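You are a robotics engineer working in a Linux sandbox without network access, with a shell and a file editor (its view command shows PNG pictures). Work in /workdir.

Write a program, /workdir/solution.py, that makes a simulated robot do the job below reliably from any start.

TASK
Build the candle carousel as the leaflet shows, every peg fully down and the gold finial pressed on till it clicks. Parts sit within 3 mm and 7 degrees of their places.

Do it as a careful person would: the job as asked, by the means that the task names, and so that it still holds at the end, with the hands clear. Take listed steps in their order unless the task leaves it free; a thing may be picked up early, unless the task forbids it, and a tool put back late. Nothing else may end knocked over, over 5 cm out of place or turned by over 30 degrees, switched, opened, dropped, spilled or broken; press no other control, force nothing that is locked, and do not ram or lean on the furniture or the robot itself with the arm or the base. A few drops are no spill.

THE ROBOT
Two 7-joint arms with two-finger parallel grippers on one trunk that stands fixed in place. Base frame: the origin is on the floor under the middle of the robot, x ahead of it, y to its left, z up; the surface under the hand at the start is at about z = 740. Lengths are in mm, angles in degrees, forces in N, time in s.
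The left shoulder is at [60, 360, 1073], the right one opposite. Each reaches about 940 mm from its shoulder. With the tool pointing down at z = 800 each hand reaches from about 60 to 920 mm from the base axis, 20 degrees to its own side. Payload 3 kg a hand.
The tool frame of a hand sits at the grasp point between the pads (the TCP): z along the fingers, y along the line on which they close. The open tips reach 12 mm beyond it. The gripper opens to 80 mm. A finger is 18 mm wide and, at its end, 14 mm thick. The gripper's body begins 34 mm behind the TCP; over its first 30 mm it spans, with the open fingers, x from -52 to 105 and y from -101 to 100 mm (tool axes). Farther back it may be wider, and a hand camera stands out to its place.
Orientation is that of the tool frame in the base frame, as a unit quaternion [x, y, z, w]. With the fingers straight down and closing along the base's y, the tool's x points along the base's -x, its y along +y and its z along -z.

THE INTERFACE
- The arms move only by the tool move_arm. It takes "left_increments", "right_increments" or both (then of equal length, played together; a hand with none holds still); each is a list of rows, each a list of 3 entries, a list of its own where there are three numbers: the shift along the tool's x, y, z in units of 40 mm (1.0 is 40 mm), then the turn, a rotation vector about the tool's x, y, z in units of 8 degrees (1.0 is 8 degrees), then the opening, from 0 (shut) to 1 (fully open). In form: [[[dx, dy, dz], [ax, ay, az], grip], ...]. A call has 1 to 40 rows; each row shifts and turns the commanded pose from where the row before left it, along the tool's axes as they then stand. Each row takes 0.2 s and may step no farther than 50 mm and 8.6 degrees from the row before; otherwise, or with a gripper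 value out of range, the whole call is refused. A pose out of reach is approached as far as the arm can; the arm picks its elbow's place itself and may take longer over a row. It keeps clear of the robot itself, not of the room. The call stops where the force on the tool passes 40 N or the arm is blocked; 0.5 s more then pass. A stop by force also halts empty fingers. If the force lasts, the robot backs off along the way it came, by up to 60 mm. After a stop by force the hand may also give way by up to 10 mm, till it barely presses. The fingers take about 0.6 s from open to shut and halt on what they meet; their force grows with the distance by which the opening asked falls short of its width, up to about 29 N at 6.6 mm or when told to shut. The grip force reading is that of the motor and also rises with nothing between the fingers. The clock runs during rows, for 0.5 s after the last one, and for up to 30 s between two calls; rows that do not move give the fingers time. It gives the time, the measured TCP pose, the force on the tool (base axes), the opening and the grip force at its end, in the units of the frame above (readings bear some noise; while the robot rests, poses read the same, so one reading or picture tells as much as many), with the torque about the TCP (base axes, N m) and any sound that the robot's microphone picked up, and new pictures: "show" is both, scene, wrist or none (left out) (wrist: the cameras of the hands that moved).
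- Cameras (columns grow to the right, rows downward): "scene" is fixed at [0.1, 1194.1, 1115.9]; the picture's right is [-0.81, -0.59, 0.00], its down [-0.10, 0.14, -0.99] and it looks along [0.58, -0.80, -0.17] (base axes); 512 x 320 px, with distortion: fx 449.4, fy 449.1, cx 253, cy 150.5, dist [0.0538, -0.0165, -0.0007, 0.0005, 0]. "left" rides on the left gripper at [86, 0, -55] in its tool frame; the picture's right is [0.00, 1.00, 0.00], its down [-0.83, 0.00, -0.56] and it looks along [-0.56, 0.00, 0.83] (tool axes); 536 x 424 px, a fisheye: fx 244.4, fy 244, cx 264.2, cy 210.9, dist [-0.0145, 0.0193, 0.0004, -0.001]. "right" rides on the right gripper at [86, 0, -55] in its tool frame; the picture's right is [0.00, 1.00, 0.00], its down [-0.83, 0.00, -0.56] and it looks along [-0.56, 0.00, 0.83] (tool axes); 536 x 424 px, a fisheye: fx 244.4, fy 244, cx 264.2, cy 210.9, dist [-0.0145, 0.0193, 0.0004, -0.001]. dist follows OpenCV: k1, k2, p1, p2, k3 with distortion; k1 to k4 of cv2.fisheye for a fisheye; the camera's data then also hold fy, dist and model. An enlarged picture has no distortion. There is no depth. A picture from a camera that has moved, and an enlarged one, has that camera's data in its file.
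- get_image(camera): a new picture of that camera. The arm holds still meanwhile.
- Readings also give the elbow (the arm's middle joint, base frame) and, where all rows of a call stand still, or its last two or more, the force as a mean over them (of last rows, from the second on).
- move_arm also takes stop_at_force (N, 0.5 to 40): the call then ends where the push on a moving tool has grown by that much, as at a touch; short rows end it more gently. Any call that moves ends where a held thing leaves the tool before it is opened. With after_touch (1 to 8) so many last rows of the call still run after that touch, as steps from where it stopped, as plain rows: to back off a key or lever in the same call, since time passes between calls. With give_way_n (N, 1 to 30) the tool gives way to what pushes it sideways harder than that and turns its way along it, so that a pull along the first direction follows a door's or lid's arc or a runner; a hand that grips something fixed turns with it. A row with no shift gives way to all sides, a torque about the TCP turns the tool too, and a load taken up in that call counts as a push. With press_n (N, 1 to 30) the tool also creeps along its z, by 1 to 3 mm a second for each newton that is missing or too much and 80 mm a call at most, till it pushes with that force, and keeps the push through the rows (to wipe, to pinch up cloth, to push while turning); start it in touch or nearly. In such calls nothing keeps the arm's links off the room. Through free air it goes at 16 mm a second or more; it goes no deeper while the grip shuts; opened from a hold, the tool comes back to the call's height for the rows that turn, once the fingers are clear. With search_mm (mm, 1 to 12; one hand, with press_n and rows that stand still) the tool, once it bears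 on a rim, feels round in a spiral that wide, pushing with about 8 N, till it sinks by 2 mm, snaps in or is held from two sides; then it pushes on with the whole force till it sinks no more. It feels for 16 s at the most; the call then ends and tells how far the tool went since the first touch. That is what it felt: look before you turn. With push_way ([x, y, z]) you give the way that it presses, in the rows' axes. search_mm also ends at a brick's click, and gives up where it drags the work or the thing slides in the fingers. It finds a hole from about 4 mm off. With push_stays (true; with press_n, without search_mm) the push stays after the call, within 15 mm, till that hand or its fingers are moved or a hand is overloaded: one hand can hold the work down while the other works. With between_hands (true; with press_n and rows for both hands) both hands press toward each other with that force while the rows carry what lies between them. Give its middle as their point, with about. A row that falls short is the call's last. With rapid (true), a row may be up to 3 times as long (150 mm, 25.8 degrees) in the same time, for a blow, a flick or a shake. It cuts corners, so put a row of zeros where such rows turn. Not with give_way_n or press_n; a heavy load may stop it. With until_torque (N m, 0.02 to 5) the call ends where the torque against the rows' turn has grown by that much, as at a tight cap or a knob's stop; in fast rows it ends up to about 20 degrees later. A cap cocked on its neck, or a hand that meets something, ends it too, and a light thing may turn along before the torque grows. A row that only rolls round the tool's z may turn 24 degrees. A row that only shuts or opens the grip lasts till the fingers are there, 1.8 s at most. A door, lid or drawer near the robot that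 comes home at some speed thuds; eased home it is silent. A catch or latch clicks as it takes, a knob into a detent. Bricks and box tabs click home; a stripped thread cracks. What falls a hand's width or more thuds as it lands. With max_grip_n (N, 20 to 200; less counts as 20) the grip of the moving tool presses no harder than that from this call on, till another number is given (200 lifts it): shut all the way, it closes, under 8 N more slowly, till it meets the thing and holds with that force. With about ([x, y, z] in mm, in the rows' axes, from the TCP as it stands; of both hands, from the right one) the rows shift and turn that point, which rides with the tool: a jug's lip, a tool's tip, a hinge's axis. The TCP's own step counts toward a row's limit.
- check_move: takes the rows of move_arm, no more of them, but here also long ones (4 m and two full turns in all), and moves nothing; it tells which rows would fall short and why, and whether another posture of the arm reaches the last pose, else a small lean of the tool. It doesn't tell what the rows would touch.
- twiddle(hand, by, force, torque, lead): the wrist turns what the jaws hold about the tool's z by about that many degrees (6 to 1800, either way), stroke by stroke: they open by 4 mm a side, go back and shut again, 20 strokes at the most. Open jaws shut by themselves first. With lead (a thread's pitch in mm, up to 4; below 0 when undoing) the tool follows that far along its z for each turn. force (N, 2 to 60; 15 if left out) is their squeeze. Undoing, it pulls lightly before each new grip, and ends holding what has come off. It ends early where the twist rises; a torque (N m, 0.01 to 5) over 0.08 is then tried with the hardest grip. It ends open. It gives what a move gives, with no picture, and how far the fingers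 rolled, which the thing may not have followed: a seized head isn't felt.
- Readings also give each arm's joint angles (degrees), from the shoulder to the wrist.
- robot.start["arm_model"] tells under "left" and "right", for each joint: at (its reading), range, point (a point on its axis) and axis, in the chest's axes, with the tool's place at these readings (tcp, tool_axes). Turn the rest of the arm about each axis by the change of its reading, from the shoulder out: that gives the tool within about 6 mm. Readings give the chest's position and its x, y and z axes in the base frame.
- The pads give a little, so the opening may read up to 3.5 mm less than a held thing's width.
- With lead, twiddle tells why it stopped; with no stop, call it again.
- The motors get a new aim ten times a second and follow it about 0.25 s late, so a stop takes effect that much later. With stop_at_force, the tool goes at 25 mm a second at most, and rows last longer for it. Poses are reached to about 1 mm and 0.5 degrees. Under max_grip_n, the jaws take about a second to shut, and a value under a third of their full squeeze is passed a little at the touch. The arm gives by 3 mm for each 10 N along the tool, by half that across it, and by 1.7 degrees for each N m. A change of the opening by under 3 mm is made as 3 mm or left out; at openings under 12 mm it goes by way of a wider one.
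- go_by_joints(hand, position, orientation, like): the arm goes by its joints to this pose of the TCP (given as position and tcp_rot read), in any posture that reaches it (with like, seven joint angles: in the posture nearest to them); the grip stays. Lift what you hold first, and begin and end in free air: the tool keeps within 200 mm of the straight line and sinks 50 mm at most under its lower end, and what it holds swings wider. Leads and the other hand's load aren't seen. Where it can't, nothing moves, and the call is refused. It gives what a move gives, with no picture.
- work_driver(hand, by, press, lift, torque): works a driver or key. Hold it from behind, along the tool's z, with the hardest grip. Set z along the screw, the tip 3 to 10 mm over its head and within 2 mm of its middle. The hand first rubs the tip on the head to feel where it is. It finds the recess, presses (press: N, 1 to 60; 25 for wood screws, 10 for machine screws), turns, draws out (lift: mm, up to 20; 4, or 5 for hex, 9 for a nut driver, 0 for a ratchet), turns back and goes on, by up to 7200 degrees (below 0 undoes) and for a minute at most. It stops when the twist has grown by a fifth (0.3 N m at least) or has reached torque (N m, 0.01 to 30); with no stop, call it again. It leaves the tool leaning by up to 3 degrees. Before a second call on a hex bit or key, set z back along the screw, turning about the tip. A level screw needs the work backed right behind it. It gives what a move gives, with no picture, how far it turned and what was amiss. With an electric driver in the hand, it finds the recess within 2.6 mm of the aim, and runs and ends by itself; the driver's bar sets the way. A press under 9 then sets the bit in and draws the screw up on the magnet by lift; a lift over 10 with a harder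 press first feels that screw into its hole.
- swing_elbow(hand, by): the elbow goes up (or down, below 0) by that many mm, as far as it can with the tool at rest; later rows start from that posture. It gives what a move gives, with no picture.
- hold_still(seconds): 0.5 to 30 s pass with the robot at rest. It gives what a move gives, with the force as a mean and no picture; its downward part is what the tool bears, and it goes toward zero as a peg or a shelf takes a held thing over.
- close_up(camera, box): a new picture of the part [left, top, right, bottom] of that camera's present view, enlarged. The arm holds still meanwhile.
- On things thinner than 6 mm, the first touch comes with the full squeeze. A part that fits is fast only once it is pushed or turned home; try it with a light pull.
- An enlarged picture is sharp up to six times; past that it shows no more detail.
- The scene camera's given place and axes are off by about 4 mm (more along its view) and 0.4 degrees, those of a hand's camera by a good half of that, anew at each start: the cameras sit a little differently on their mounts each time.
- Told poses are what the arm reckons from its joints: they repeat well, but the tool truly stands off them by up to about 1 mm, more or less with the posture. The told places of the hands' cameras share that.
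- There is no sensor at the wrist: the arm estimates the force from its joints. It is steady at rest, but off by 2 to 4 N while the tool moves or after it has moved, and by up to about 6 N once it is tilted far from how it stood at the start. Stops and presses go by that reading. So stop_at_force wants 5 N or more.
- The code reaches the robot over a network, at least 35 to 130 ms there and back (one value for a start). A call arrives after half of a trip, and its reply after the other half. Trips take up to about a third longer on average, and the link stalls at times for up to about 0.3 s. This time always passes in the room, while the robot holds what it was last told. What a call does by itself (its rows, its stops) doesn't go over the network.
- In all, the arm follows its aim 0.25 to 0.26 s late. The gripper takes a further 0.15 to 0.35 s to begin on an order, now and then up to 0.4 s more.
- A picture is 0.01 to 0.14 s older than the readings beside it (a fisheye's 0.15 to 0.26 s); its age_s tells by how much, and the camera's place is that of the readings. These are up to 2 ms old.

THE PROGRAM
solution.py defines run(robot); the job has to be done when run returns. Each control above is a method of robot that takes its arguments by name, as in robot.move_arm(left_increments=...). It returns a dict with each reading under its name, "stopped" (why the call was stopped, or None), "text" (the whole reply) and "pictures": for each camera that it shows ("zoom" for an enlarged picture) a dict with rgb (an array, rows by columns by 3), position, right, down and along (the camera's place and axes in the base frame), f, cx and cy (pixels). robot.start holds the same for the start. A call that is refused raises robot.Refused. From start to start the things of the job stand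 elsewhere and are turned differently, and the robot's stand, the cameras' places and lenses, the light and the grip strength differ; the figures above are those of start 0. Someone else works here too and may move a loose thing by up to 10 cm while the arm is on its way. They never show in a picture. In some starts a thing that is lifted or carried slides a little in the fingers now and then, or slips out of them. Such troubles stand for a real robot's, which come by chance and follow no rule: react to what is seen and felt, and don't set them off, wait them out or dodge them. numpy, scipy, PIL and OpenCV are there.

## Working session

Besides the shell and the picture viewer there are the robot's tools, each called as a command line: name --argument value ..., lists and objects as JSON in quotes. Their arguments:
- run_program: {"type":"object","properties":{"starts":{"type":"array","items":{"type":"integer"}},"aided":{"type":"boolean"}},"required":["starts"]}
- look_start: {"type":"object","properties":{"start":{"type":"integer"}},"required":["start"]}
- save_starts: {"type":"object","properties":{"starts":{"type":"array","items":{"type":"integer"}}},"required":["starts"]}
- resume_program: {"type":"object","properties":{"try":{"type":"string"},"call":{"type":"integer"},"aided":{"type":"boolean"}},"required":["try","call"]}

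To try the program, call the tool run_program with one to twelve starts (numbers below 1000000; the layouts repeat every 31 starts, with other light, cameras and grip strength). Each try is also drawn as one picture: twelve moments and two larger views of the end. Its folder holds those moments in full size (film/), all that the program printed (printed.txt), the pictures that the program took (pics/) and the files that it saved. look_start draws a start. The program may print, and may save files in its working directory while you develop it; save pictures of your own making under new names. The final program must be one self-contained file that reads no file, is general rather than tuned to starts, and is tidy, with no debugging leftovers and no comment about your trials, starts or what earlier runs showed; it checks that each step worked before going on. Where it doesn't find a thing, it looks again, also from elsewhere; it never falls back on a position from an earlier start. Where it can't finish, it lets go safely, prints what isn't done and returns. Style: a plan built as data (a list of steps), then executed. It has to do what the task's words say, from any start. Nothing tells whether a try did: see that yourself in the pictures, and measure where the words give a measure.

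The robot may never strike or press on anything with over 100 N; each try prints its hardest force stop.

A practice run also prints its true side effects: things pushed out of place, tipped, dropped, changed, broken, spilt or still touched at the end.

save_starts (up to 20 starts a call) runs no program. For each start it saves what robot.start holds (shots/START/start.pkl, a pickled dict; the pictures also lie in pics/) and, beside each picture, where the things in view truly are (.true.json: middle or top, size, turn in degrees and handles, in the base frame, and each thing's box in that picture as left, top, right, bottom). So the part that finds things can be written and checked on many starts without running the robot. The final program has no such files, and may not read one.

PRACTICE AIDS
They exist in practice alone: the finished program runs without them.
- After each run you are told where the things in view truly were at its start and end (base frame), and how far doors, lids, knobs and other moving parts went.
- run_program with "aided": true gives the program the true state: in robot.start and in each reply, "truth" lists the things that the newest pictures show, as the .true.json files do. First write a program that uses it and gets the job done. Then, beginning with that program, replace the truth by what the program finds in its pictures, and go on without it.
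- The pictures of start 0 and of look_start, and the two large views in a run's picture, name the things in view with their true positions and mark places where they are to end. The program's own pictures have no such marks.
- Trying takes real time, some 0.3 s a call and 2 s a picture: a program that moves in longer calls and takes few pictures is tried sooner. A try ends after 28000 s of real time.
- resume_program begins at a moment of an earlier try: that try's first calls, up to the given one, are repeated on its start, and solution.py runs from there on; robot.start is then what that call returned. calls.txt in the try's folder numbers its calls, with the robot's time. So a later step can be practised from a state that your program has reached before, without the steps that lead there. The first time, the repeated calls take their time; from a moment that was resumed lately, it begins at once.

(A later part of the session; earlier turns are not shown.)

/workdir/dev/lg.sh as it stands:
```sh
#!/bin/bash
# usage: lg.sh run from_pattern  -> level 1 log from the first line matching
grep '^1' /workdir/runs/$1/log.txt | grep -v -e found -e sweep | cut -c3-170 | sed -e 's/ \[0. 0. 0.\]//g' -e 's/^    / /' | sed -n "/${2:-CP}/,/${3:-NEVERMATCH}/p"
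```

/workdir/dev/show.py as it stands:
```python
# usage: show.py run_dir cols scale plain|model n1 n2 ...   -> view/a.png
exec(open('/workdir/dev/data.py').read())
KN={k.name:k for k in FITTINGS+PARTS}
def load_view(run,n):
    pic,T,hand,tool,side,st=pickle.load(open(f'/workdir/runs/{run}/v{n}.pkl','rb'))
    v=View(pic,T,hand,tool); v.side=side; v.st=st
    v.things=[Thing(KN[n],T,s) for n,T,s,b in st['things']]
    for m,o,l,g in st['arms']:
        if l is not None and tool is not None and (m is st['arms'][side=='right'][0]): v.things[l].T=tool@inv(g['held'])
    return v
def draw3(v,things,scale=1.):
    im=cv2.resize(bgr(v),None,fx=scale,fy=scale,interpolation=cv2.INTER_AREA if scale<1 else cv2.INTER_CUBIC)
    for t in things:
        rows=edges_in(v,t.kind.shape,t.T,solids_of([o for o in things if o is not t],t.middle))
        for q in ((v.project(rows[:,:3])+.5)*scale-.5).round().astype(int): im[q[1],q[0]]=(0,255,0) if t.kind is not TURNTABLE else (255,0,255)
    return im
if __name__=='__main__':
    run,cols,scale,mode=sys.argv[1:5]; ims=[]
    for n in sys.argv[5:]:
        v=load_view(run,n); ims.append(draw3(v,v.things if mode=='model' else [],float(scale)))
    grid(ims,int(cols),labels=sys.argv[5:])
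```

```bash
cd /workdir; cat /tmp/plan.txt; dev/lg.sh 024_start33 'CP' | head -120
```

```text
0 [654.  48.] h117: | turn l31/30B | snow l31w19/30 r29w19/30 l45w19/45 | pill l0/0 l15/15 l0/0 | cand r15/15 r0/0 l30/30 | cano l0/0 | hub r15/15 | fini r4/90 | vane r18w9/15 l5w9/8 l3w9/0 r18w9/15 r17w9r8^/0 SLIDE[-30.   0.] r25w9/22 16s
2 [641. 114.] h31: | turn l29/45B | snow l30w19/30 l29w19/30 l3w23>L[707. 227.] l19w19/75B | pill l0/0 l1/0 l0/0 | cand r0/0 l15/15 r0/0 | cano l1/0 | hub r15/15 | fini r38/45 | vane l18w9/15 l25w9/22 l9w9r16^/0 r18w9/15 r36w2r10^~>H9/8 SLIDE[-60.   0.] r18w9/15 15s
6 [651.  50.] h7: | turn l15/15B | snow r30w19/30 l30w19/30 l45w19/45 | pill l15/15 l15/15 l15/15 | cand r15/15 l14/15 r15/15 | cano l0/0 | hub r0/0 | fini r7/90 | vane l4w9/8 r18w9/15 r18w9/15 r16w9r16^/0 l18w9r22^/0 NONE[ 565. -119.  753.]t73 22s
11 [682.  -1.] h11: | turn l15/15B | snow l30w19/30 l30w19/30 l18w12r15~>L[683. 243.] r19w19/75B | pill l0/0 l15/15 l15/15 | cand r16/15 r1/0 r15/15 | cano l0/0 | hub r15/15 | fini r7/90 | vane r19w9/15 r26w9/22 r19w9/15 r7w9r8^/0 r12w9/8 r5w10r8^!>L[ 737. -384.] r29w2r10^~>H9/15 48s
21 [689.  -0.] h39: | turn l30/30B | snow l30w19/30 l1w19!!>L[790. 470.] l30w19/30 NONE[828. 378. 759.]t92 | pill l1/0 l1/0 l1/0 | cand r0/0 r0/0 r0/0 | cano l1/0 | hub r30/30B | fini r21r15~>L[ 704. -496.] r39/45 | vane r18w9/15 r20w9r16^/0 r29w9r22^/15 r34w2r28^~!>L[ 735. -450.] r8w2^~>H9/15 SLIDE[-90.   0.] r18w9/15 r5w9/8 56s
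27 [625.  85.] h21: | turn l15/15B | snow l30w19/30 r30w19/30 l29w12r15~>H23>L[ 577. -427.] r49w19/45 | pill l15/15 l15/15 l15/15 | cand r15/15 l30/30 r0/0 | cano l0/0 | hub r0/0 | fini r21/60B | vane l15w9r16^/0 r12w9/8 r19w9/15 l4w9/8 r39w2r20^~!>L[ 707. -237.] r8w2^~>H9/15 r17w10r45^~>L[ 514. -289.] l12w9r22^/0 86s
1 [683. -20.] h11: | turn l15/15B | snow l48w19/45 l31w19/30 r24w19/75B | pill l0/0 l15/15 l15/15 | cand r16/15 r1/0 r0/0 | cano l0/0 | hub r0/0 | fini r21/60B | vane r19w9/15 r19w9/15 r12w9/8 r26w9/22 l17w10r49^~>L[638. 513.] l17w9r16^/0 SLIDE[-30.   0.] r11w9/8 15s
4 [659.  40.] h8: | turn l30/30B | snow l31w19/30 l0w23>L[643. 170.] r49w19/45 l30w60~>L[597. 507.] l49w19/45 | pill l0/0 l0/0 l15/15 | cand r15/15 r0/0 l14/15 | cano l0/0 | hub r15/15 | fini r17/45 | vane l4w9/0 r18w9/15 r12w9/8 r12w9/8 r24w10r45^~>L[ 829. -326.] r11w9r22^/15 SLIDE[-30.   0.] r26w9/22 17s
10 [631.  19.] h108: | turn l5/15B | snow r31w19/30 l30w19/30 l44w19/45 | pill l14/15 l15/15 l15/15 | cand r15/15 r1/0 r16/15 | cano l1/0 | hub r0/0 | fini r8/90 | vane r18w9/15 l5w9/8 r18w9/15 l3w9/0 r13w2r28^~>H9/15 r17w10r45^~>L[ 708. -247.] r12w9r22^/0 23s
18 [689.  -1.] h97: | turn l34/30B | snow r28w19/30 l30w19/30 l48w19/45 | pill l0/0 l15/15 l15/15 | cand r16/15 r1/0 r1/0 | cano l0/0 | hub r15/15 | fini r35/45 | vane r12w9/8 r19w9/15 r4w9/8 r19w9/15 NONE[ 587. -230.  760.]t38 l15w9r22^/0 46s
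23 [675. -12.] h110: | turn l15/15B | snow l45w19/45 r43w19/45 r29w19/30 | pill l0/0 l15/15 l15/15 | cand r15/15 r0/0 r0/0 | cano l0/0 | hub r16/30 | fini r10/90 | vane r25w9/22 r18w9/15 r18w9/15 r10w9r16^/15 r19w10r15^~!>L[ 747. -374.] r29w2r10^~>H9/15 SLIDE[-30.   0.] r25w9/22 26s
29 [635.  84.] h13: | turn l15/15B | snow l29w19/30 l47w19/45 l48w19/45 | pill l0/0 l1/0 l15/15 | cand r15/15 r0/0 l15/15 | cano l1/0 | hub r10/15 | fini r8/75B | vane l25w9/22 l3w9/0 r18w9/15 r18w9/15 r25w9/22 SLIDE[-60.   0.] r11w9/8 97s
CP 0 survey   real 0
 calibrate pads 0.80 [-2.   0.1  0.2] [-0.1  0.   0.1]
 calibrate pads 0.84 [ 1.2  0.4 -2.6] [ 0.1  0.  -0.1]
 correct right tray 0.46 [ 718.1 -137.8  739.7] [-0.1  0.1 -1. ]
 correct left tray 0.61 [746.4 449.1 739.6] [-0.1 -0.   0.1]
 correct plinth 0.65 [762.7 139.7 740. ] [ 0.   0.2 30.7]
CP 46 draw_near   real 273
CP 46 shove ['plinth', 'plinth']  real 273
 base plinth 0.65 [-1.5 -0.1 -0.2] [-0.1 -0.3  0.1]
 base plinth 0.57 [ 0.1 -1.1  0.3] [-0.  -0.  -0.2]
CP 59 fetch ['turntable']  real 298
 review turntable 0.78 [902.1 501.  739.8] [ -11.2   18.2 -115.3]
CP 64 take  left turntable at [910. 497. 767.] tilt 31 twist 0 w6 firm True [ -1.41   0.   123.41] real 308
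 grip w5.3 turntable 0.74 [-0.7 -0.1  0.1] [-0.   0.3 -0. ]
CP 71 set_in ['turntable'] [636. 113. 748.] tilt 45 blind 4.0 real 319
 grip w5.3 turntable 0.71 [-0.  -0.  -0.1] [-0.   0.  -0.1]
 base plinth 0.58 [ 0.1 -1.1  0.2] [-0.1  0.1 -0.1]
 down 0.0 0.0  turntable -0.16 [ 0.2  0.  -0. ]
 seated turntable 0.72 [ 0.1 -0.1 -0.1] [-0.1 -0.  -0.1]
CP 82 fetch ['snowman']  real 346
CP 82 unwind   real 348
  #84 t169.7 l n0 [ 669.6  327.3 1090.5] F[ 1.8 -1.  -0.6] w39.1 q[  -7   17    1   94   27   82 -121]    JOINTS
 review snowman 0.73 [627.8 325.3 747.7] [-0.  -0.1 -2.9]
CP 89 take  left snowman at [628. 325. 781.] tilt 30 twist 0 w19 firm True [-4.    0.   43.73] real 361
 grip w18.2 snowman 0.65 [-0.5  0.2  0.1] [0.2 0.6 0.5]
CP 96 set_in ['snowman'] [636. 142. 763.] tilt 31 blind 0.0 real 372
 grip w18.2 snowman 0.50 [ 0.1 -0.1 -0. ] [-0.2 -0.2 -0.1]
 base turntable 0.42 [ 0.1  0.  -0.1] [-0.2 -0.  -0.1]
 down 0.0 0.0  snowman -0.35 [ 0.5  0.7 -0. ]
 seated snowman 0.63 [-0.2  0.4 -0. ] [-0.4 -0.1  0. ]
CP 106 fetch ['snowman']  real 394
 review snowman 0.76 [588.1 550.3 739.9] [ -0.3  -0.2 -13.5]
CP 111 take  left snowman at [588. 551. 773.] tilt 30 twist 0 w19 firm True [-7.    0.   43.73] real 406
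 grip w18.0 snowman 0.70 [-0.4 -0.9 -0.1] [-1.2  0.6 -0.3]
CP 118 set_in ['snowman'] [663.  97. 763.] tilt 31 blind 0.0 real 417
  #120 t218.3 l n22 [610.8 442.6 887. ] F[1.  0.7 2.1] w0.0 q[ -10   23   -4  116   25   57 -142]  stopped in row 7 (left hand): the held thing left the tool;  heard=th
  #121 t219.7 l n4 [610.3 442.  907.2] F[ 1.6 -0.6 -1.2] w0.0    heard=thud, thud
 TROUBLE a part slipped out of the left hand 0.00
CP 121 look_for   real 421
CP 121 scan   real 421
 correct left tray 0.67 [746.1 449.2 739.4] [-0.1  0.   0. ]
CP 135 scan   real 454
 correct left tray 0.57 [746.2 449.3 739.3] [-0.   0.1  0. ]
CP 149 scan   real 490
 correct left tray 0.69 [746.2 448.9 739.3] [-0.1 -0.   0. ]
CP 163 scan   real 535
 correct right tray 0.58 [ 717.9 -137.7  739.6] [ 0.   0.2 -1. ]
CP 179 scan   real 587
 correct plinth 0.73 [637.8 112.8 739.8] [-0.2 -0.  30.5]
CP 195 scan   real 645
 correct left tray 0.54 [746.6 449.2 739.6] [ 0.1 -0.1  0. ]
CP 209 scan   real 694
CP 225 fetch ['snowman']  real 733
 review snowman 0.68 [674.5 401.2 756.1] [-6.5 77.1 -7. ]
CP 232 take  left snowman at [707. 402. 763.] tilt 2 twist 0 w23 firm True [-1.93  0.   22.52] real 751
 grip w21.6 snowman 0.65 [ 0.1 -0.3 -0. ] [-0.9 -0.4  0.4]
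CP 239 lay_down  [647. 260. 758.] z [ 1.    0.   -0.07] real 763
CP 244 fetch ['snowman']  real 772
 review snowman 0.77 [647.9 265.4 752.8] [-4.2 93.4 -6.4]
CP 249 take  left snowman at [681. 264. 751.] tilt 19 twist 0 w19 firm True [ 7.93  0.   42.52] real 783
 grip w18.2 snowman 0.70 [-0.1 -0.9  0.1] [-1.1  0.8  0.4]
CP 256 set_in ['snowman'] [612.  98. 763.] tilt 74 blind 5.3 real 794
 grip w18.2 snowman 0.52 [-0.  -0.  -0.1] [-0.  -0.   0.2]
 base turntable 0.59 [-0.1  0.6 -0.3] [ 0.1 -0.2  0.2]
 down 0.0 0.0  snowman 0.14 [-0.3 -0.8 -0. ]
 seated snowman 0.59 [-0.1 -0.8  0.8] [-0.3 -0.4 -0. ]
CP 267 look_for   real 825
CP 267 scan   real 825
 correct left tray 0.69 [746.4 448.9 739.5] [ 0.1 -0.1  0. ]
CP 281 scan   real 862
 correct right tray 0.56 [ 717.7 -137.7  740. ] [-0.1  0.3 -1. ]
CP 297 scan   real 908
 correct plinth 0.68 [637.9 113.  739.6] [-0.2 -0.1 30.5]
CP 313 fetch ['snowman']  real 963
 review snowman 0.13 [906.2 -68.1 757.9] [  57.4   86.9 -110.5]
 again snowman 0.19 [900.2 -65.3 763.5] [ 73.   74.2 -47.9]
 TROUBLE a snowman is not where it was 0.00
CP 320 look_for   real 998
CP 320 scan   real 998
 correct right tray 0.43 [ 718.3 -137.7  740.2] [ 0.   0.4 -1. ]
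CP 334 scan   real 1038
 correct right tray 0.49 [ 718.  -137.6  740.5] [ 0.1  0.5 -1. ]
CP 348 scan   real 1082
 correct left tray 0.71 [746.3 449.  739.5] [-0.1 -0.1  0. ]
CP 364 scan   real 1134
 correct right tray 0.47 [ 717.6 -137.6  740.8] [ 0.   0.7 -1.1]
CP 380 scan   real 1179
 correct plinth 0.74 [637.8 112.8 739.9] [-0.  -0.  30.5]
CP 396 scan   real 1234
 correct left tray 0.57 [746.5 449.3 739.7] [ 0.1 -0.   0.1]
CP 410 scan   real 1283
CP 426 look_for   real 1325
CP 426 scan   real 1325
 correct left tray 0.67 [746.4 449.  739.4] [ 0.1 -0.1  0. ]
CP 442 scan   real 1373
 correct right tray 0.50 [ 717.7 -137.5  740.9] [-0.   0.7 -1. ]
CP 458 scan   real 1420
 correct plinth 0.72 [637.8 112.9 740.2] [-0.1  0.2 30.5]
CP 474 scan   real 1479
 correct left tray 0.56 [746.5 449.1 739.6] [0.1 0.  0.1]
CP 488 scan   real 1527
CP 504 look_for   real 1564
CP 504 scan   real 1564
 correct left tray 0.71 [746.3 449.1 739.4] [ 0.  -0.1  0. ]
CP 520 scan   real 1611
 correct right tray 0.48 [ 717.6 -137.5  741. ] [-0.1  0.7 -1.1]
CP 536 scan   real 1652
 correct plinth 0.66 [637.8 112.8 739.8] [-0.2  0.2 30.5]
CP 552 scan   real 1701
 correct left tray 0.59 [746.6 449.2 739.5] [ 0.  -0.1  0. ]
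CP 566 scan   real 1747
CP 582 look_for   real 1778
CP 582 scan   real 1778
 correct left tray 0.69 [746.4 449.1 739.4] [ 0.  -0.1  0. ]
CP 598 scan   real 1822
 correct right tray 0.48 [ 717.7 -137.5  741.2] [-0.1  0.7 -1.1]
CP 614 scan   real 1872
 correct plinth 0.68 [637.7 112.9 740. ] [-0.2  0.4 30.6]
CP 630 scan   real 1921
 correct left tray 0.55 [746.8 449.4 739.9] [ 0.  -0.1  0.1]
```

View /workdir/runs/024_start33/film.png

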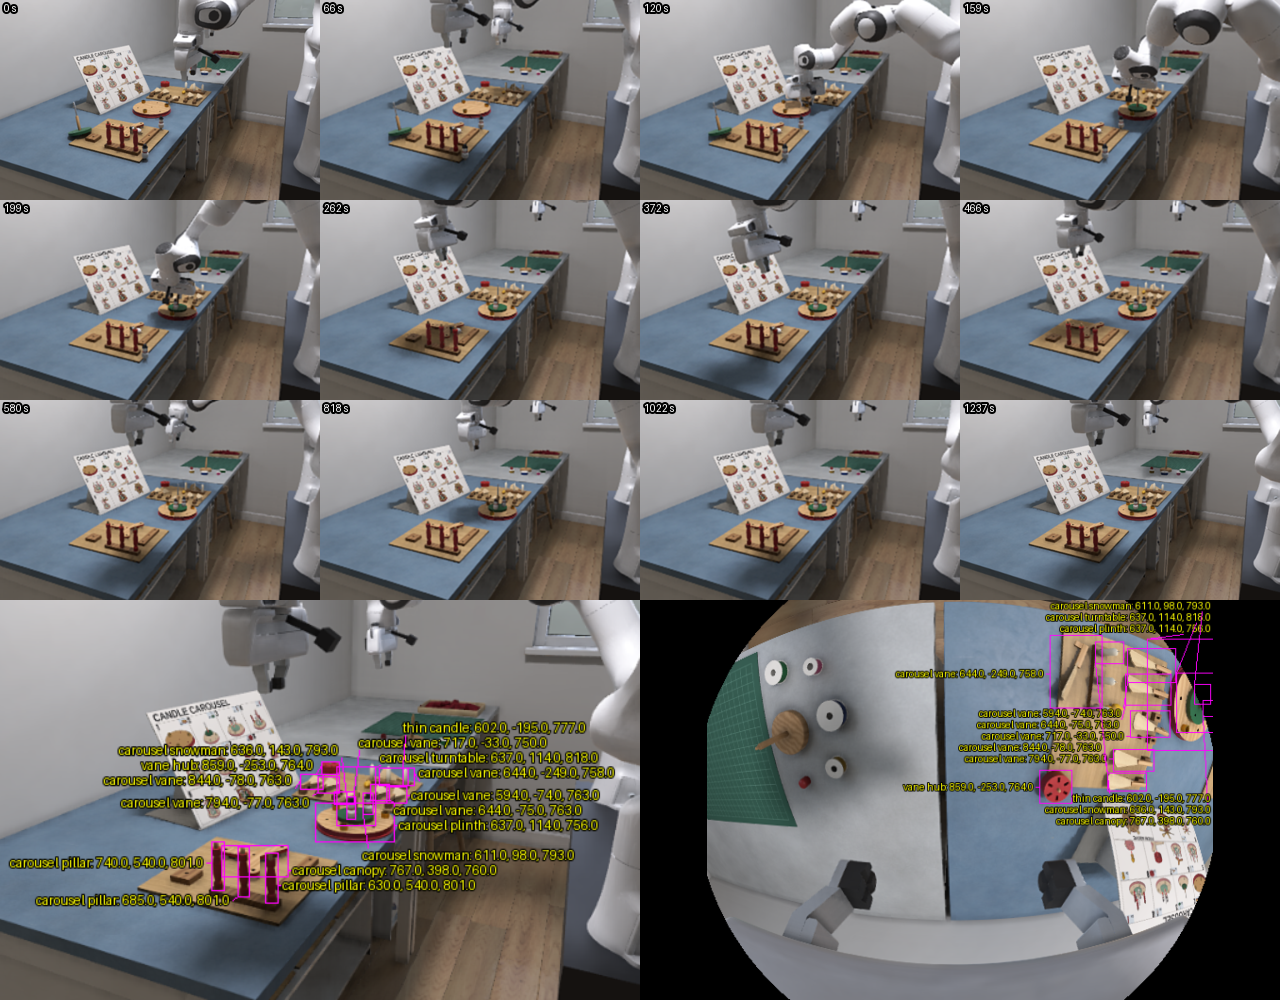

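```bash
cd /workdir && for f in runs/*/log.txt; do if grep -q 'left the tool' $f; then echo == $f; grep -B6 -A3 '^1.*left the tool' $f | grep -v '^3' | grep -e 'CP' -e '#.* t' | cut -c3-150; fi; done | head -120; ls runs | grep -c -e 01[5-9] -e 02
```

```text
== runs/019_start11/log.txt
== runs/020_start25/log.txt
== runs/023_start0/log.txt
  #530 t903.0 r n1 [ 721.7 -337.9  768.8] F[-0.1 -0.4  1.6] w9.0    
  #531 t904.2 r n3 [ 722.1 -338.5  783.9] F[ 0.3  0.3 -3.2] w9.0    
  #532 t905.4 r n3 [ 722.  -338.1  814. ] F[-1.7 -0.3 -1.5] w9.0    
CP 533 set_in ['vane'] [664.  58. 892.] tilt 15 blind 0.0 real 1562
  #535 t908.8 r n24 [ 694.  -206.7  973.1] F[-2.  -1.3 -0.5] w0.0 q[21 25 -7 98  1 59  2]  stopped in row 10 (right hand): the held thing left the t
  #536 t910.2 r n4 [ 693.7 -206.7  993.5] F[-0.8  1.  -3.1] w0.0    
== runs/023_start28/log.txt
== runs/024_start33/log.txt
  #115 t213.4 l n1 [588.2 557.9 783.1] F[1.  0.5 1.8] w18.0    
  #116 t214.6 l n3 [588.  557.8 799. ] F[ 1.8 -0.3  0.9] w18.0    
  #117 t215.8 l n3 [587.6 557.1 829.1] F[ 2.1  0.5 -0.5] w18.0    
CP 118 set_in ['snowman'] [663.  97. 763.] tilt 31 blind 0.0 real 417
  #120 t218.3 l n22 [610.8 442.6 887. ] F[1.  0.7 2.1] w0.0 q[ -10   23   -4  116   25   57 -142]  stopped in row 7 (left hand): the held thing left
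  #121 t219.7 l n4 [610.3 442.  907.2] F[ 1.6 -0.6 -1.2] w0.0    heard=thud, thud
23
```

```bash
cd /workdir && dev/lg.sh 024_start54 "fetch ..pillar" | grep -v -e 'base plinth' -e '^ grip' | head -190
```

```text
CP 171 fetch ['pillar']  real 548
 review pillar 0.83 [729.1 368.4 748.8] [  0.1  -0.1 -17.5]
CP 176 take  left pillar at [729. 368. 801.] tilt 0 twist 0 w17 firm True [-0.  0. 87.] real 566
CP 183 set_in ['pillar'] [634. -62. 747.] tilt 0 blind 0.0 real 580
 down 0.0 0.0  pillar 0.07 [ 0.  -0.2 -0. ]
 seated pillar 0.76 [ 0.  -0.2  0.3] [-0.1 -0.  -0. ]
CP 194 fetch ['pillar']  real 611
 review pillar 0.84 [674.  369.5 748.7] [ 0.   0.  -9.8]
CP 199 take  left pillar at [674. 370. 801.] tilt 15 twist 0 w17 firm True [-0.52  0.   86.93] real 624
CP 206 set_in ['pillar'] [655.  54. 748.] tilt 15 blind 0.0 real 636
 down 0.0 0.0  pillar -0.60 [ 0.5  0.  -0. ]
 seated pillar 0.72 [ 0.3 -0.1 -0.3] [ 0.1 -0.2  0. ]
CP 216 fetch ['pillar']  real 662
 review pillar 0.87 [618.5 370.8 748.2] [ 0.2  0.3 -5.6]
 review pillar 0.85 [618.4 370.2 748.3] [-0.2  0.4  6.1]
 review pillar 0.86 [618.5 370.9 748.2] [0.2 0.3 2.4]
 review pillar 0.83 [618.8 370.1 747. ] [-0.2  0.5 12.4]
 review pillar 0.87 [618.5 371.1 748.8] [ 0.2  0.2 10.5]
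 review pillar 0.86 [618.5 370.2 747.7] [-0.2  0.5 13.6]
 review pillar 0.87 [618.4 370.8 748.3] [ 0.2  0.2 12.5]
 review pillar 0.87 [618.1 370.1 749.1] [-0.1  0.3 21.5]
 TROUBLE there is no way to take a pillar 0.00
CP 256 fetch ['pillar']  real 742
 review pillar 0.85 [618.5 370.8 748.1] [ 0.2  0.2 29. ]
 review pillar 0.85 [618.2 370.3 748.8] [ 0.   0.3 34.5]
 review pillar 0.85 [618.3 371.  748.6] [ 0.2  0.2 30.3]
 review pillar 0.82 [618.4 370.5 747.9] [ 0.   0.4 30.9]
 review pillar 0.86 [618.7 370.6 747.7] [ 0.3  0.2 21.7]
 review pillar 0.82 [618.4 370.4 747.7] [ 0.   0.4 32.3]
 review pillar 0.88 [618.5 370.9 748.2] [ 0.2  0.2 21.2]
 review pillar 0.85 [618.  370.4 749.3] [ 0.1  0.3 32.5]
 TROUBLE there is no way to take a pillar 0.00
CP 296 fetch ['pillar']  real 820
 review pillar 0.86 [618.7 370.9 747.8] [ 0.3  0.2 17. ]
CP 301 take  left pillar at [619. 370. 800.] tilt 15 twist 0 w17 firm True [ 0.52  0.   86.93] real 831
CP 309 set_in ['pillar'] [745. -22. 748.] tilt 15 blind 0.4 real 844
 down 0.0 0.0  pillar -0.61 [ 0.2 -0.4 -0. ]
 seated pillar 0.78 [ 0.3 -0.2  0.9] [-0.1  0.   0. ]
CP 319 fetch ['candle']  real 875
 review candle 0.83 [ 612.8 -366.6  747. ] [-0.3 -0.2 -1.3]
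CP 326 take  right candle at [ 613. -366.  775.] tilt 15 twist 0 w13 firm True [-0.52  0.   44.93] real 904
CP 333 set_in ['candle'] [704. -79. 759.] tilt 14 blind 0.0 real 920
 down 0.0 0.0  candle -0.64 [-0.6  0.8 -0. ]
 seated candle 0.72 [-0.1 -0.1 -1. ] [-0.2  0.  -0. ]
CP 343 fetch ['candle']  real 951
 review candle 0.84 [ 712.7 -369.5  747.3] [ -0.2   0.1 -19.9]
CP 348 take  right candle at [ 713. -369.  775.] tilt 0 twist 0 w13 firm True [-0.  0. 52.] real 966
CP 356 set_in ['candle'] [605.   4. 760.] tilt 1 blind 0.0 real 982
 down 0.0 0.0  candle -0.62 [ 0.2  0.2 -0. ]
 seated candle 0.75 [-0.2  0.1 -1.1] [ 0.1 -0.4  0. ]
CP 366 fetch ['candle']  real 1015
 review candle 0.85 [ 663.  -368.5  747.6] [-0.1  0.1  3.6]
CP 371 take  right candle at [ 663. -369.  775.] tilt 0 twist 0 w13 firm True [-0.  0. 52.] real 1029
CP 379 set_in ['candle'] [726.  48. 760.] tilt 1 blind 0.0 real 1044
 down 0.0 0.0  candle -1.12 [ 0.5  0.3 -0. ]
 seated candle 0.74 [-0.4  0.4 -1.6] [-0.1  0.9 -4.1]
CP 389 fetch ['canopy']  real 1074
 review canopy 0.79 [735.6 226.  755.5] [-0.   0.2 -1.2]
CP 396 take  left canopy at [736. 226. 759.] tilt 0 twist 0 w25 firm True [44.  0.  8.] real 1094
CP 403 set_in ['canopy'] [678.  -9. 841.] tilt 0 blind 0.1 real 1107
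 down 0.0 0.0  canopy -0.68 [-0.5  0.3 -0. ]
 seated canopy 0.74 [-0.2  0.  -0.5] [ 0.  -0.1 -0.3]
CP 413 fetch ['hub']  real 1146
 review hub 0.01 [ 874.5 -393.4  748.6] [ -4.7   0.2 -47. ]
 again hub 0.01 [ 874.5 -393.4  748.6] [ -4.7   0.2 -47. ]
 TROUBLE a hub is not where it was 0.00
CP 420 look_for   real 1162
CP 420 scan   real 1162
 correct right tray 0.58 [ 729.7 -309.8  739.9] [ 0.3  0.1 -1.3]
CP 434 fetch ['hub']  real 1184
 review hub 0.92 [ 898.1 -482.4  740.3] [-0.2  0.3 36.5]
CP 439 take  right hub at [ 898. -482.  752.] tilt 30 twist 0 w56 firm True [ 0.71  0.71 16.73] real 1200
CP 446 set_in ['hub'] [678.  -9. 870.] tilt 30 blind 4.8 real 1214
 down 0.0 0.0  hub -0.83 [ 1.5  0.1 -0. ]
 seated hub 0.77 [ 0.9  0.  -0.7] [-0.3  0.4 -0.3]
CP 456 fetch ['finial']  real 1250
 review finial 0.87 [ 743.3 -335.   755.7] [  2.6  84.6 -10.6]
CP 461 take  right finial at [ 762. -338.  758.] tilt 5 twist 0 w21 firm True [ 5.  0. 25.] real 1261
CP 468 set_in ['finial'] [678.  -9. 894.] tilt 90 blind 0.1 real 1274
 base hub 0.76 [ 0.6 -0.2 -0.2] [-0.   0.5 -0.6]
 down 0.0 0.0  finial 0.24 [ 0.3  0.1 -0. ]
 seated finial 0.66 [-0.  -0.2 -0.9] [ 1.7  1.5 -0. ]
CP 479 press ['finial', 'finial']  real 1312
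  #483 t837.8 r n19 [675.9 -12.2 947.6] F[-0.7  0.   2.6] w0.0 q[  6  38  29  88 -21  59 -79] {'stop_at_force': 26} stopped in row 17 (right hand): the force on the too
 pressed snap finial 0.98
CP 485 fetch ['vane']  real 1342
 review vane 0.79 [ 657.5 -197.4  765.2] [  3.    2.1 -91.5]
CP 490 take  right vane at [ 656. -250.  766.] tilt 18 twist 0 w9 firm True [18.52  0.   12.93] real 1361
CP 497 set_in ['vane'] [664.   3. 894.] tilt 15 blind 0.2 real 1375
 base hub 0.71 [ 0.   0.1 -0.8] [-0.3  0.6  0.3]
 down 0.0 0.0  vane 0.31 [ 0.3  0.5 -0. ]
 seated vane 0.70 [0.3 0.6 0.7] [-3.  -3.1 -0.4]
CP 510 fetch ['vane']  real 1428
 review vane 0.78 [ 757.6 -200.   765. ] [  3.    2.2 -91.4]
CP 516 take  right vane at [ 756. -253.  766.] tilt 11 twist 0 w9 firm True [26.28  0.    6.98] real 1449
CP 523 set_in ['vane'] [682.   9. 893.] tilt 9 blind 0.1 real 1463
 base hub 0.77 [ 0.1  0.6 -0.2] [-1.1 -1.6 -0.3]
 down 0.0 0.0  vane -0.40 [ 0.7  0.2 -0. ]
 seated vane 0.69 [0.2 2.3 0.9] [-6.2 -0.2  0.2]
CP 534 fetch ['vane']  real 1506
 review vane 0.83 [ 807.6 -201.7  764.4] [  2.8   1.9 -91.5]
CP 539 take  right vane at [ 806. -255.  766.] tilt 18 twist 0 w9 firm True [23.52  0.   12.93] real 1521
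CP 546 set_in ['vane'] [693. -21. 893.] tilt 15 blind 0.4 real 1534
 base hub 0.69 [ 0.1 -0.7  0.2] [-2.6 -0.6  0.3]
 down 0.0 0.0  vane -0.77 [ 0.4  0.3 -0. ]
 seated vane 0.64 [ 0.6  0.7 -0.2] [-1.3  3.   0.1]
CP 557 fetch ['vane']  real 1578
 review vane 0.84 [ 645.3 -415.6  760.5] [-22.9  21.3 -33.2]
 again vane 0.84 [ 645.5 -415.7  760.5] [-22.7  21.4 -33.4]
CP 562 take  right vane at [ 688. -446.  752.] tilt 18 twist 16 w9 firm True [13.  0. 13.] real 1594
CP 569 set_in ['vane'] [697.  -3. 893.] tilt 2 blind 0.0 real 1606
 base hub 0.70 [-0.4  0.1  0.2] [-1.8  1.5  0.2]
 down 0.0 0.0  vane -0.43 [ 0.1  0.3 -0. ]
 seated vane 0.67 [0.3 0.2 0.2] [-0.6  4.7  0.2]
CP 580 fetch ['vane']  real 1649
 review vane 0.66 [ 541.7 -306.3  747.9] [-48.6 -32.6  59.5]
 again vane 0.66 [ 541.7 -306.3  747.9] [-48.6 -32.6  59.5]
CP 585 take  right vane at [ 560. -257.  751.] tilt 20 twist 15 w10 firm False [ 33.  -10.5   5. ] real 1664
 TROUBLE the fingers missed a vane 0.00
CP 591 fetch ['vane']  real 1679
 review vane 0.64 [ 539.5 -305.2  748.4] [-45.  -30.2  61.3]
 again vane 0.64 [ 539.5 -305.2  748.4] [-45.  -30.2  61.3]
CP 596 take  right vane at [ 557. -257.  755.] tilt 17 twist 45 w10 firm False [25.68  0.   11.88] real 1697
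CP 603 lay_down  [ 611. -264.  761.] z [0.45 0.28 0.85] real 1716
CP 608 fetch ['vane']  real 1726
 review vane 0.82 [ 603.6 -260.6  759.3] [-11.6   4.7 -43.4]
 again vane 0.84 [ 602.9 -260.1  759.3] [-11.4   3.8 -43.4]
CP 613 take  right vane at [ 642. -296.  764.] tilt 14 twist 0 w9 firm True [26.28  0.    9.98] real 1741
CP 620 set_in ['vane'] [660. -16. 893.] tilt 6 blind 0.0 real 1754
 base hub 0.54 [0.1 0.1 0.4] [-0.9  2.3  0.2]
 down 0.0 0.0  vane 6.01 [ 1.1  1.  -0. ]
 seated vane 0.14 [ 0.   0.2 -0.2] [ 2.1 -2.1 -0.1]
 TROUBLE the vane does not show in its seat 0.00
CP 634 fetch ['vane']  real 1796
 review vane 0.12 [661.1 -11.5 893.8] [   3.9   13.3 -152. ]
 again vane 0.12 [661.1 -11.5 893.8] [   3.9   13.3 -152. ]
 TROUBLE a vane is not where it was 0.00
CP 641 look_for   real 1819
CP 641 scan   real 1819
 correct plinth 0.61 [678.7  -8.  739.6] [ -0.  -0. -10.]
CP 657 fetch ['vane']  real 1883
 review vane 0.23 [ 588.4 -179.4  758.3] [ 78.1 -84.3 -60.6]
 again vane 0.23 [ 588.4 -179.4  758.3] [ 78.1 -84.3 -60.6]
 TROUBLE a vane is not where it was 0.00
CP 664 look_for   real 1930
Traceback (most recent call last):
```

```bash
cd /workdir && sed -n '/CP 613 take/,/CP 641/p' runs/024_start54/log.txt | grep -v '^3' | cut -c1-170; python3 dev/show.py 024_start54 3 1.0 model 620 623 625 631 634 641
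```

```text
1 CP 613 take  right vane at [ 642. -296.  764.] tilt 14 twist 0 w9 firm True [26.28  0.    9.98] real 1741
2   #614 t1092.0 r n4 [ 628.4 -275.9  815.9] F[ 0.1 -0.7 -0.2] w18.7    
2   #615 t1093.2 r n3 [ 628.2 -276.1  790.6] F[-1.3  0.   1. ] w18.7    
2   #616 t1095.7 r n9 [ 622.9 -276.7  769.8] F[-0.3 -0.1  0.5] w18.7  {'stop_at_force': 8}  
2   #617 t1096.7 r n1 [ 622.9 -276.7  769.8] F[-0.1 -0.3  0.4] w7.9    
2   #618 t1097.9 r n3 [ 623.6 -277.3  786. ] F[-0.5 -0.2 -1.6] w7.9    
2   #619 t1099.2 r n3 [ 623.1 -276.8  815.5] F[ 0.  -1.2 -0.3] w7.9    
2   #620 picture
1     grip w7.9 vane 0.56 [ 2.4 -0.4 -2.1] [1.6 2.7 0.6]
1 CP 620 set_in ['vane'] [660. -16. 893.] tilt 6 blind 0.0 real 1754
2   #622 t1108.5 r n40 [626.6  11.8 955.5] F[-0.3 -1.1  1. ] w7.9 q[   4   31   33  100  -21   50 -153]   
2   #623 t1109.7 r n3 [626.7  11.7 955.3] F[-0.2 -1.   0.7] w7.9    
2   #624 picture
2   #625 t1111.7 r n6 [638.9 -24.1 954.6] F[-0.9  0.3  0.5] w7.9    
2   #626 picture
1     grip w7.9 vane 0.52 [-0.  -0.1 -0. ] [-0.6  0.  -0. ]
1     sweep hub 0.00 [68.2 68.2 22.6] [0. 0. 0.]
1     base hub 0.54 [0.1 0.1 0.4] [-0.9  2.3  0.2]
2   #627 t1118.3 r n7 [639.8 -24.2 928. ] F[ 0.2 -0.6  0.3] w7.9    
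2   #628 t1121.3 r n15 [640.9 -23.2 914.6] F[0.3 0.3 2.9] w7.9 q[   2   33   31  103  -23   44 -154] {'stop_at_force': 5} stopped in row 12 (right hand): the force on the
2   #629 t1122.9 r n7 [640.2 -23.  913.5] F[0.4 1.1 2.1] w7.9  {'stop_at_force': 5} stopped in row 5 (right hand): the force on the tool changed 
2   #630 t1124.3 r n6 [641.  -22.5 913.6] F[-0.6  0.3  2.1] w7.9  {'stop_at_force': 5} stopped in row 4 (right hand): the force on the tool changed 
1     down 0.0 0.0  vane 6.01 [ 1.1  1.  -0. ] [0. 0. 0.]
2   #631 picture
1     grip w7.9 vane 0.61 [ 2.5  0.2 -1.2] [ 0.4  2.1 -0.2]
2   #632 t1125.9 r n1 [640.6 -23.5 913.2] F[-0.7  0.6  0.2] w17.8    
2   #633 t1127.8 r n6 [640.9 -23.4 948.1] F[-0.7  0.  -0.3] w17.8    
2   #634 picture
1     seated vane 0.14 [ 0.   0.2 -0.2] [ 2.1 -2.1 -0.1]
1     TROUBLE the vane does not show in its seat 0.00 [0. 0. 0.] [0. 0. 0.]
1 CP 634 fetch ['vane']  real 1796
2   #636 t1137.1 r n38 [ 622.  -540.2 1139.7] F[ 0.6 -0.6 -0.8] w17.8 q[-24   5   7 102  -1  73 -18]   
2   #638 t1144.8 l n33 [642.4 -61.8 944.4] F[-0.3 -1.1  0.5] w29.3 q[  22   37   20   88  -26   56 -108]   
2   #639 picture
2   #640 t1146.6 l n5 [630.  -26.5 945.6] F[-0.6 -2.6 -0.3] w29.3    
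2   #641 picture
1     review vane 0.12 [661.1 -11.5 893.8] [   3.9   13.3 -152. ]
1     again vane 0.12 [661.1 -11.5 893.8] [   3.9   13.3 -152. ]
1     TROUBLE a vane is not where it was 0.00 [0. 0. 0.] [0. 0. 0.]
1 CP 641 look_for   real 1819Traceback (most recent call last):
  File "/workdir/dev/show.py", line 20, in <module>
    v=load_view(run,n); ims.append(draw3(v,v.things if mode=='model' else [],float(scale)))
  File "/workdir/dev/show.py", line 5, in load_view
    pic,T,hand,tool,side,st=pickle.load(open(f'/workdir/runs/{run}/v{n}.pkl','rb'))
                                        ~~~~^^^^^^^^^^^^^^^^^^^^^^^^^^^^^^^^^^^^^^
FileNotFoundError: [Errno 2] No such file or directory: '/workdir/runs/024_start54/v623.pkl'
```

```bash
cd /workdir && python3 dev/show.py 024_start54 3 1.0 model 613 620 626 631 634 641
```

```text
(no output)
```

View /workdir/view/a.png

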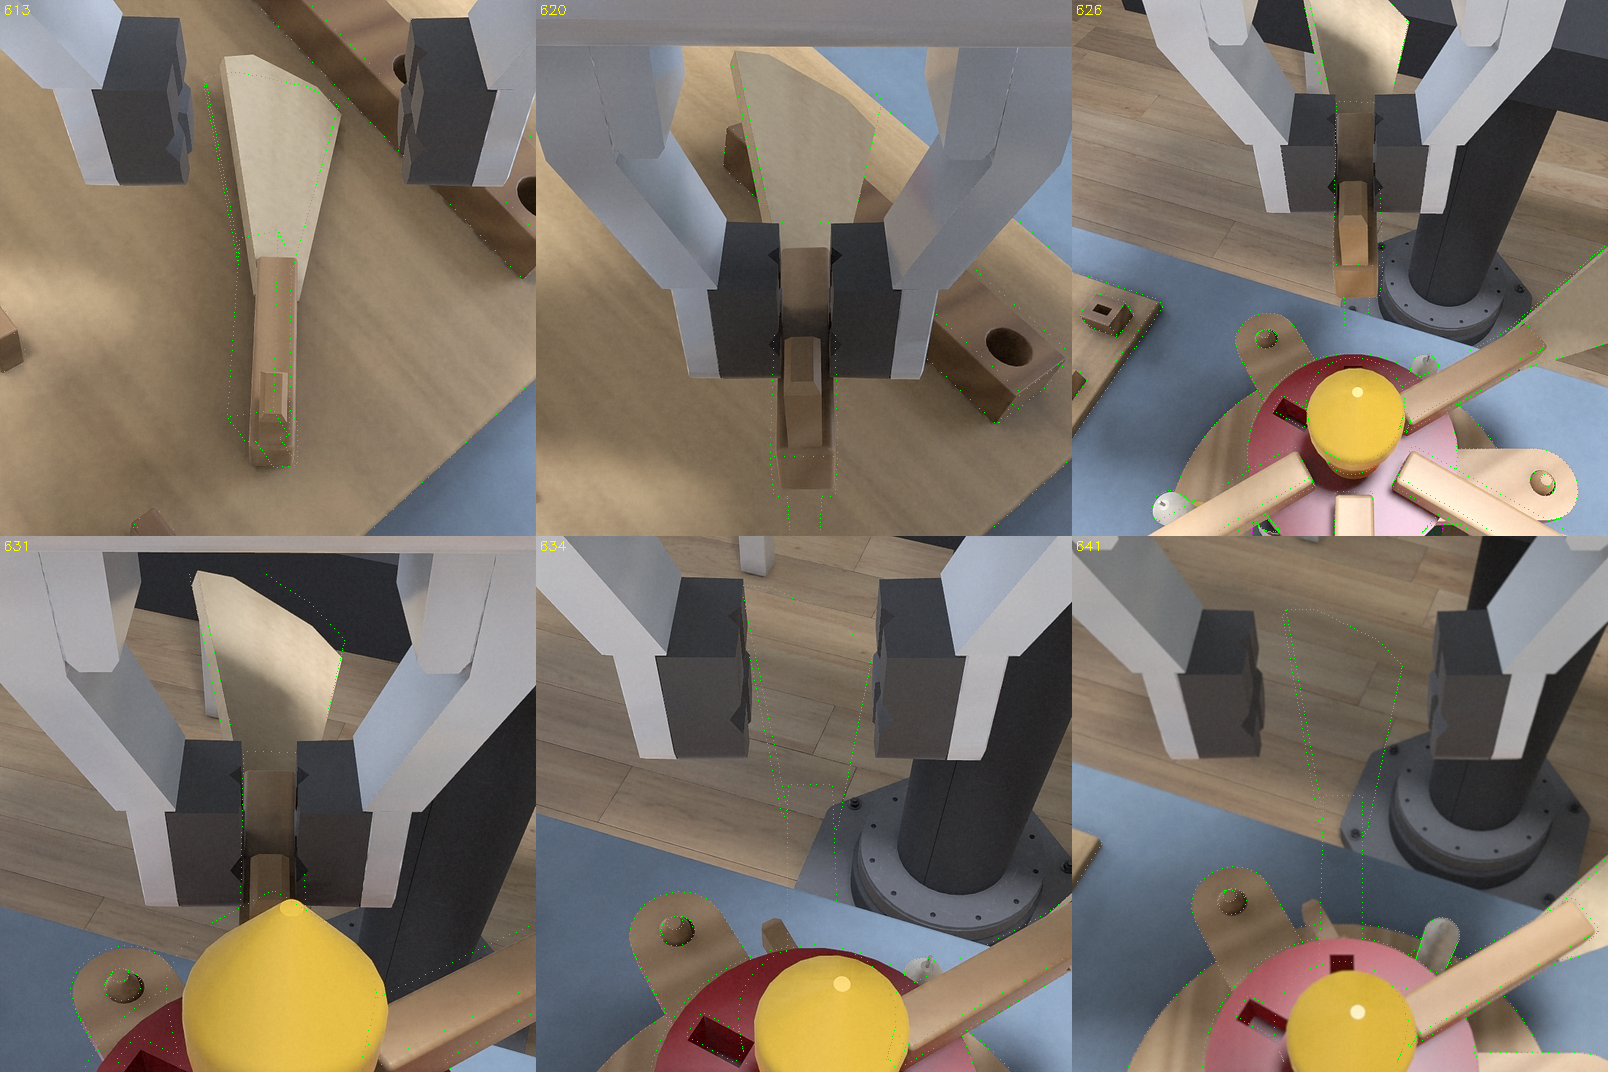

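```bash
cd /workdir && for r in 019_start11 020_start25 023_start0 023_start28; do f=runs/$r/log.txt; echo == $r; grep -v '^3' $f | grep -B5 -A400 'left the tool' | awk 'NR<=7 || /review|found/' | head -12 | cut -c3-150; done; grep -h ' down ' runs/0{19,2}*/log.txt | awk '{for(i=1;i<=NF;i++) if ($i ~ /^(vane|pillar|snowman|candle|hub|finial|canopy|turntable)$/) { if ($(i+1)>2.2 && $(i+1)<8) print $i,$(i+1)}}' | tr '\n' ';'
```

```text
== 019_start11
  #490 t661.1 l n3 [773.1 480.4 772.6] F[-1.8  0.9 -0.8] w15.7   
  #491 t662.3 l n3 [772.9 480.6 802.7] F[-1.2  0.7 -0.5] w15.7   
  #492 picture
    grip w15.7 pillar 0.76 [-0.1  0.2  0. ] [ 0.1  0.1 -0. ]
CP 492 lay_down  [688. 480. 749.] z [1. 0. 0.] real 1115
  #493 t664.0 l n4 [773.  480.1 772.6] F[-0.4  0.3  0.4] w0.0  stopped in row 4 (left hand): the held thing left the tool;  
    TROUBLE a part slipped out of the left hand 0.00 [0. 0. 0.] [0. 0. 0.]
    review pillar 0.80 [786.7 479.9 748.9] [-123.6   -9.   122.3]
    review pillar 0.86 [703.1 444.  749.2] [-101.3  -39.1  -99.4]
    review pillar 0.85 [702.9 443.9 749.3] [-30.8  87.4  39.6]
    review pillar 0.86 [703.2 443.6 748.8] [-34.8  85.2  36.3]
    review pillar 0.85 [703.3 443.7 747.7] [-33.   85.6  37.9]
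== 020_start25
  #346 t513.4 l n7 [616.5  95.4 814.6] F[1.  1.2 2.3] w18.0  {'stop_at_force': 8} stopped in row 4 (left hand): the force on the tool changed  
    down -2.8 0  snowman 8.32 [ 0.4 -3.1  8.3] [0. 0. 0.]
  #347 t514.8 l n4 [616.   95.  844.3] F[0.6 0.3 0. ] w18.0    
    TROUBLE the snowman did not go in 0.00 [0. 0. 0.] [0. 0. 0.]
CP 347 lay_down  [612. 210. 758.] z [-1.    0.   -0.07] real 953
  #349 t520.1 l n23 [602.8 127.3 908.3] F[ 0.4 -1.6  1.2] w0.0 q[-53  50  68 129 -57  18 -63]  stopped in row 8 (left hand): the held thing left the
    TROUBLE a part slipped out of the left hand 0.00 [0. 0. 0.] [0. 0. 0.]
    found snowman 0.56 [599.5 104.8 785.8] [ 71.9  65.  -49. ]
    review snowman 0.64 [599.4 105.4 785.2] [ 74.2  62.7 -46.5]
    review snowman 0.79 [ 792.4 -425.7  751.9] [ 33.4 -89.9  38.2]
    review snowman 0.61 [ 792.5 -426.2  751.9] [ 29.8 -91.7  41.9]
    review snowman 0.75 [ 792.5 -425.7  751.9] [ 31.9 -90.7  39.6]
== 023_start0
  #531 t904.2 r n3 [ 722.1 -338.5  783.9] F[ 0.3  0.3 -3.2] w9.0    
  #532 t905.4 r n3 [ 722.  -338.1  814. ] F[-1.7 -0.3 -1.5] w9.0    
  #533 picture
    grip w9.0 vane 0.61 [ 0.6 -0.3  0.4] [-3.9 -0.5 -0.2]
CP 533 set_in ['vane'] [664.  58. 892.] tilt 15 blind 0.0 real 1562
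  #535 t908.8 r n24 [ 694.  -206.7  973.1] F[-2.  -1.3 -0.5] w0.0 q[21 25 -7 98  1 59  2]  stopped in row 10 (right hand): the held thing left the t
  #536 t910.2 r n4 [ 693.7 -206.7  993.5] F[-0.8  1.  -3.1] w0.0    
    found vane 0.63 [ 666.9 -244.2  759.6] [-33.3   7.8   2.9]
    review vane 0.82 [ 667.  -244.1  759.6] [-34.    7.4   2.8]
    review vane 0.78 [790.5 -97.7 766. ] [  4.6   4.6 -82.2]
== 023_start28
  #180 t276.8 l n3 [795.5 433.3 850.6] F[ 1.1  0.7 -0.6] w16.1    
  #181 t278.0 l n3 [795.7 433.3 881.2] F[ 2.1  1.8 -1. ] w16.1    
  #182 picture
    grip w16.1 pillar 0.70 [-0.7  0.2  0. ] [0.1 0.4 0.1]
CP 182 set_in ['pillar'] [670. -61. 746.] tilt 0 blind 0.0 real 431
  #184 t279.9 l n21 [790.4 419.2 928.3] F[ 1.8  1.3 -2.1] w0.0 q[  -1   42   -5   78    3   60 -139]  stopped in row 4 (left hand): the held thing l
  #185 t281.3 l n4 [790.2 418.9 948.6] F[ 1.4  1.2 -1. ] w0.0    
    found pillar 0.39 [795.8 432.4 751.7] [0.2 0.5 0.6]
    found pillar 0.24 [685.8 438.3 753.1] [ 0.6  0.5 -6.6]
    review pillar 0.85 [795.4 433.1 747.6] [ 0.2  0.2 -3.4]
    review pillar 0.87 [740.2 435.8 747.9] [0.1 0.3 5.1]
    review pillar 0.85 [685.5 437.7 747.9] [-0.1  0.2 -8.4]
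candle 3.94;candle 3.84;candle 4.04;candle 3.84;candle 3.84;candle 3.74;candle 3.74;candle 3.21;candle 3.11;candle 3.21;candle 3.41;candle 3.31;candle 3.21;candle 3.11;snowman 7.82;snowman 7.92;snowman 7.92;snowman 7.62;snowman 7.42;snowman 7.32;candle 3.41;snowman 7.78;snowman 6.68;snowman 7.79;snowman 7.79;snowman 7.89;snowman 7.99;snowman 7.49;snowman 7.89;snowman 7.69;snowman 7.99;snowman 7.92;snowman 7.92;snowman 7.88;snowman 7.18;snowman 6.18;snowman 7.30;snowman 7.40;snowman 7.30;snowman 7.20;snowman 7.60;snowman 7.50;snowman 7.30;snowman 7.40;snowman 7.90;snowman 7.65;finial 2.32;finial 2.89;vane 4.46;vane 6.01;
```

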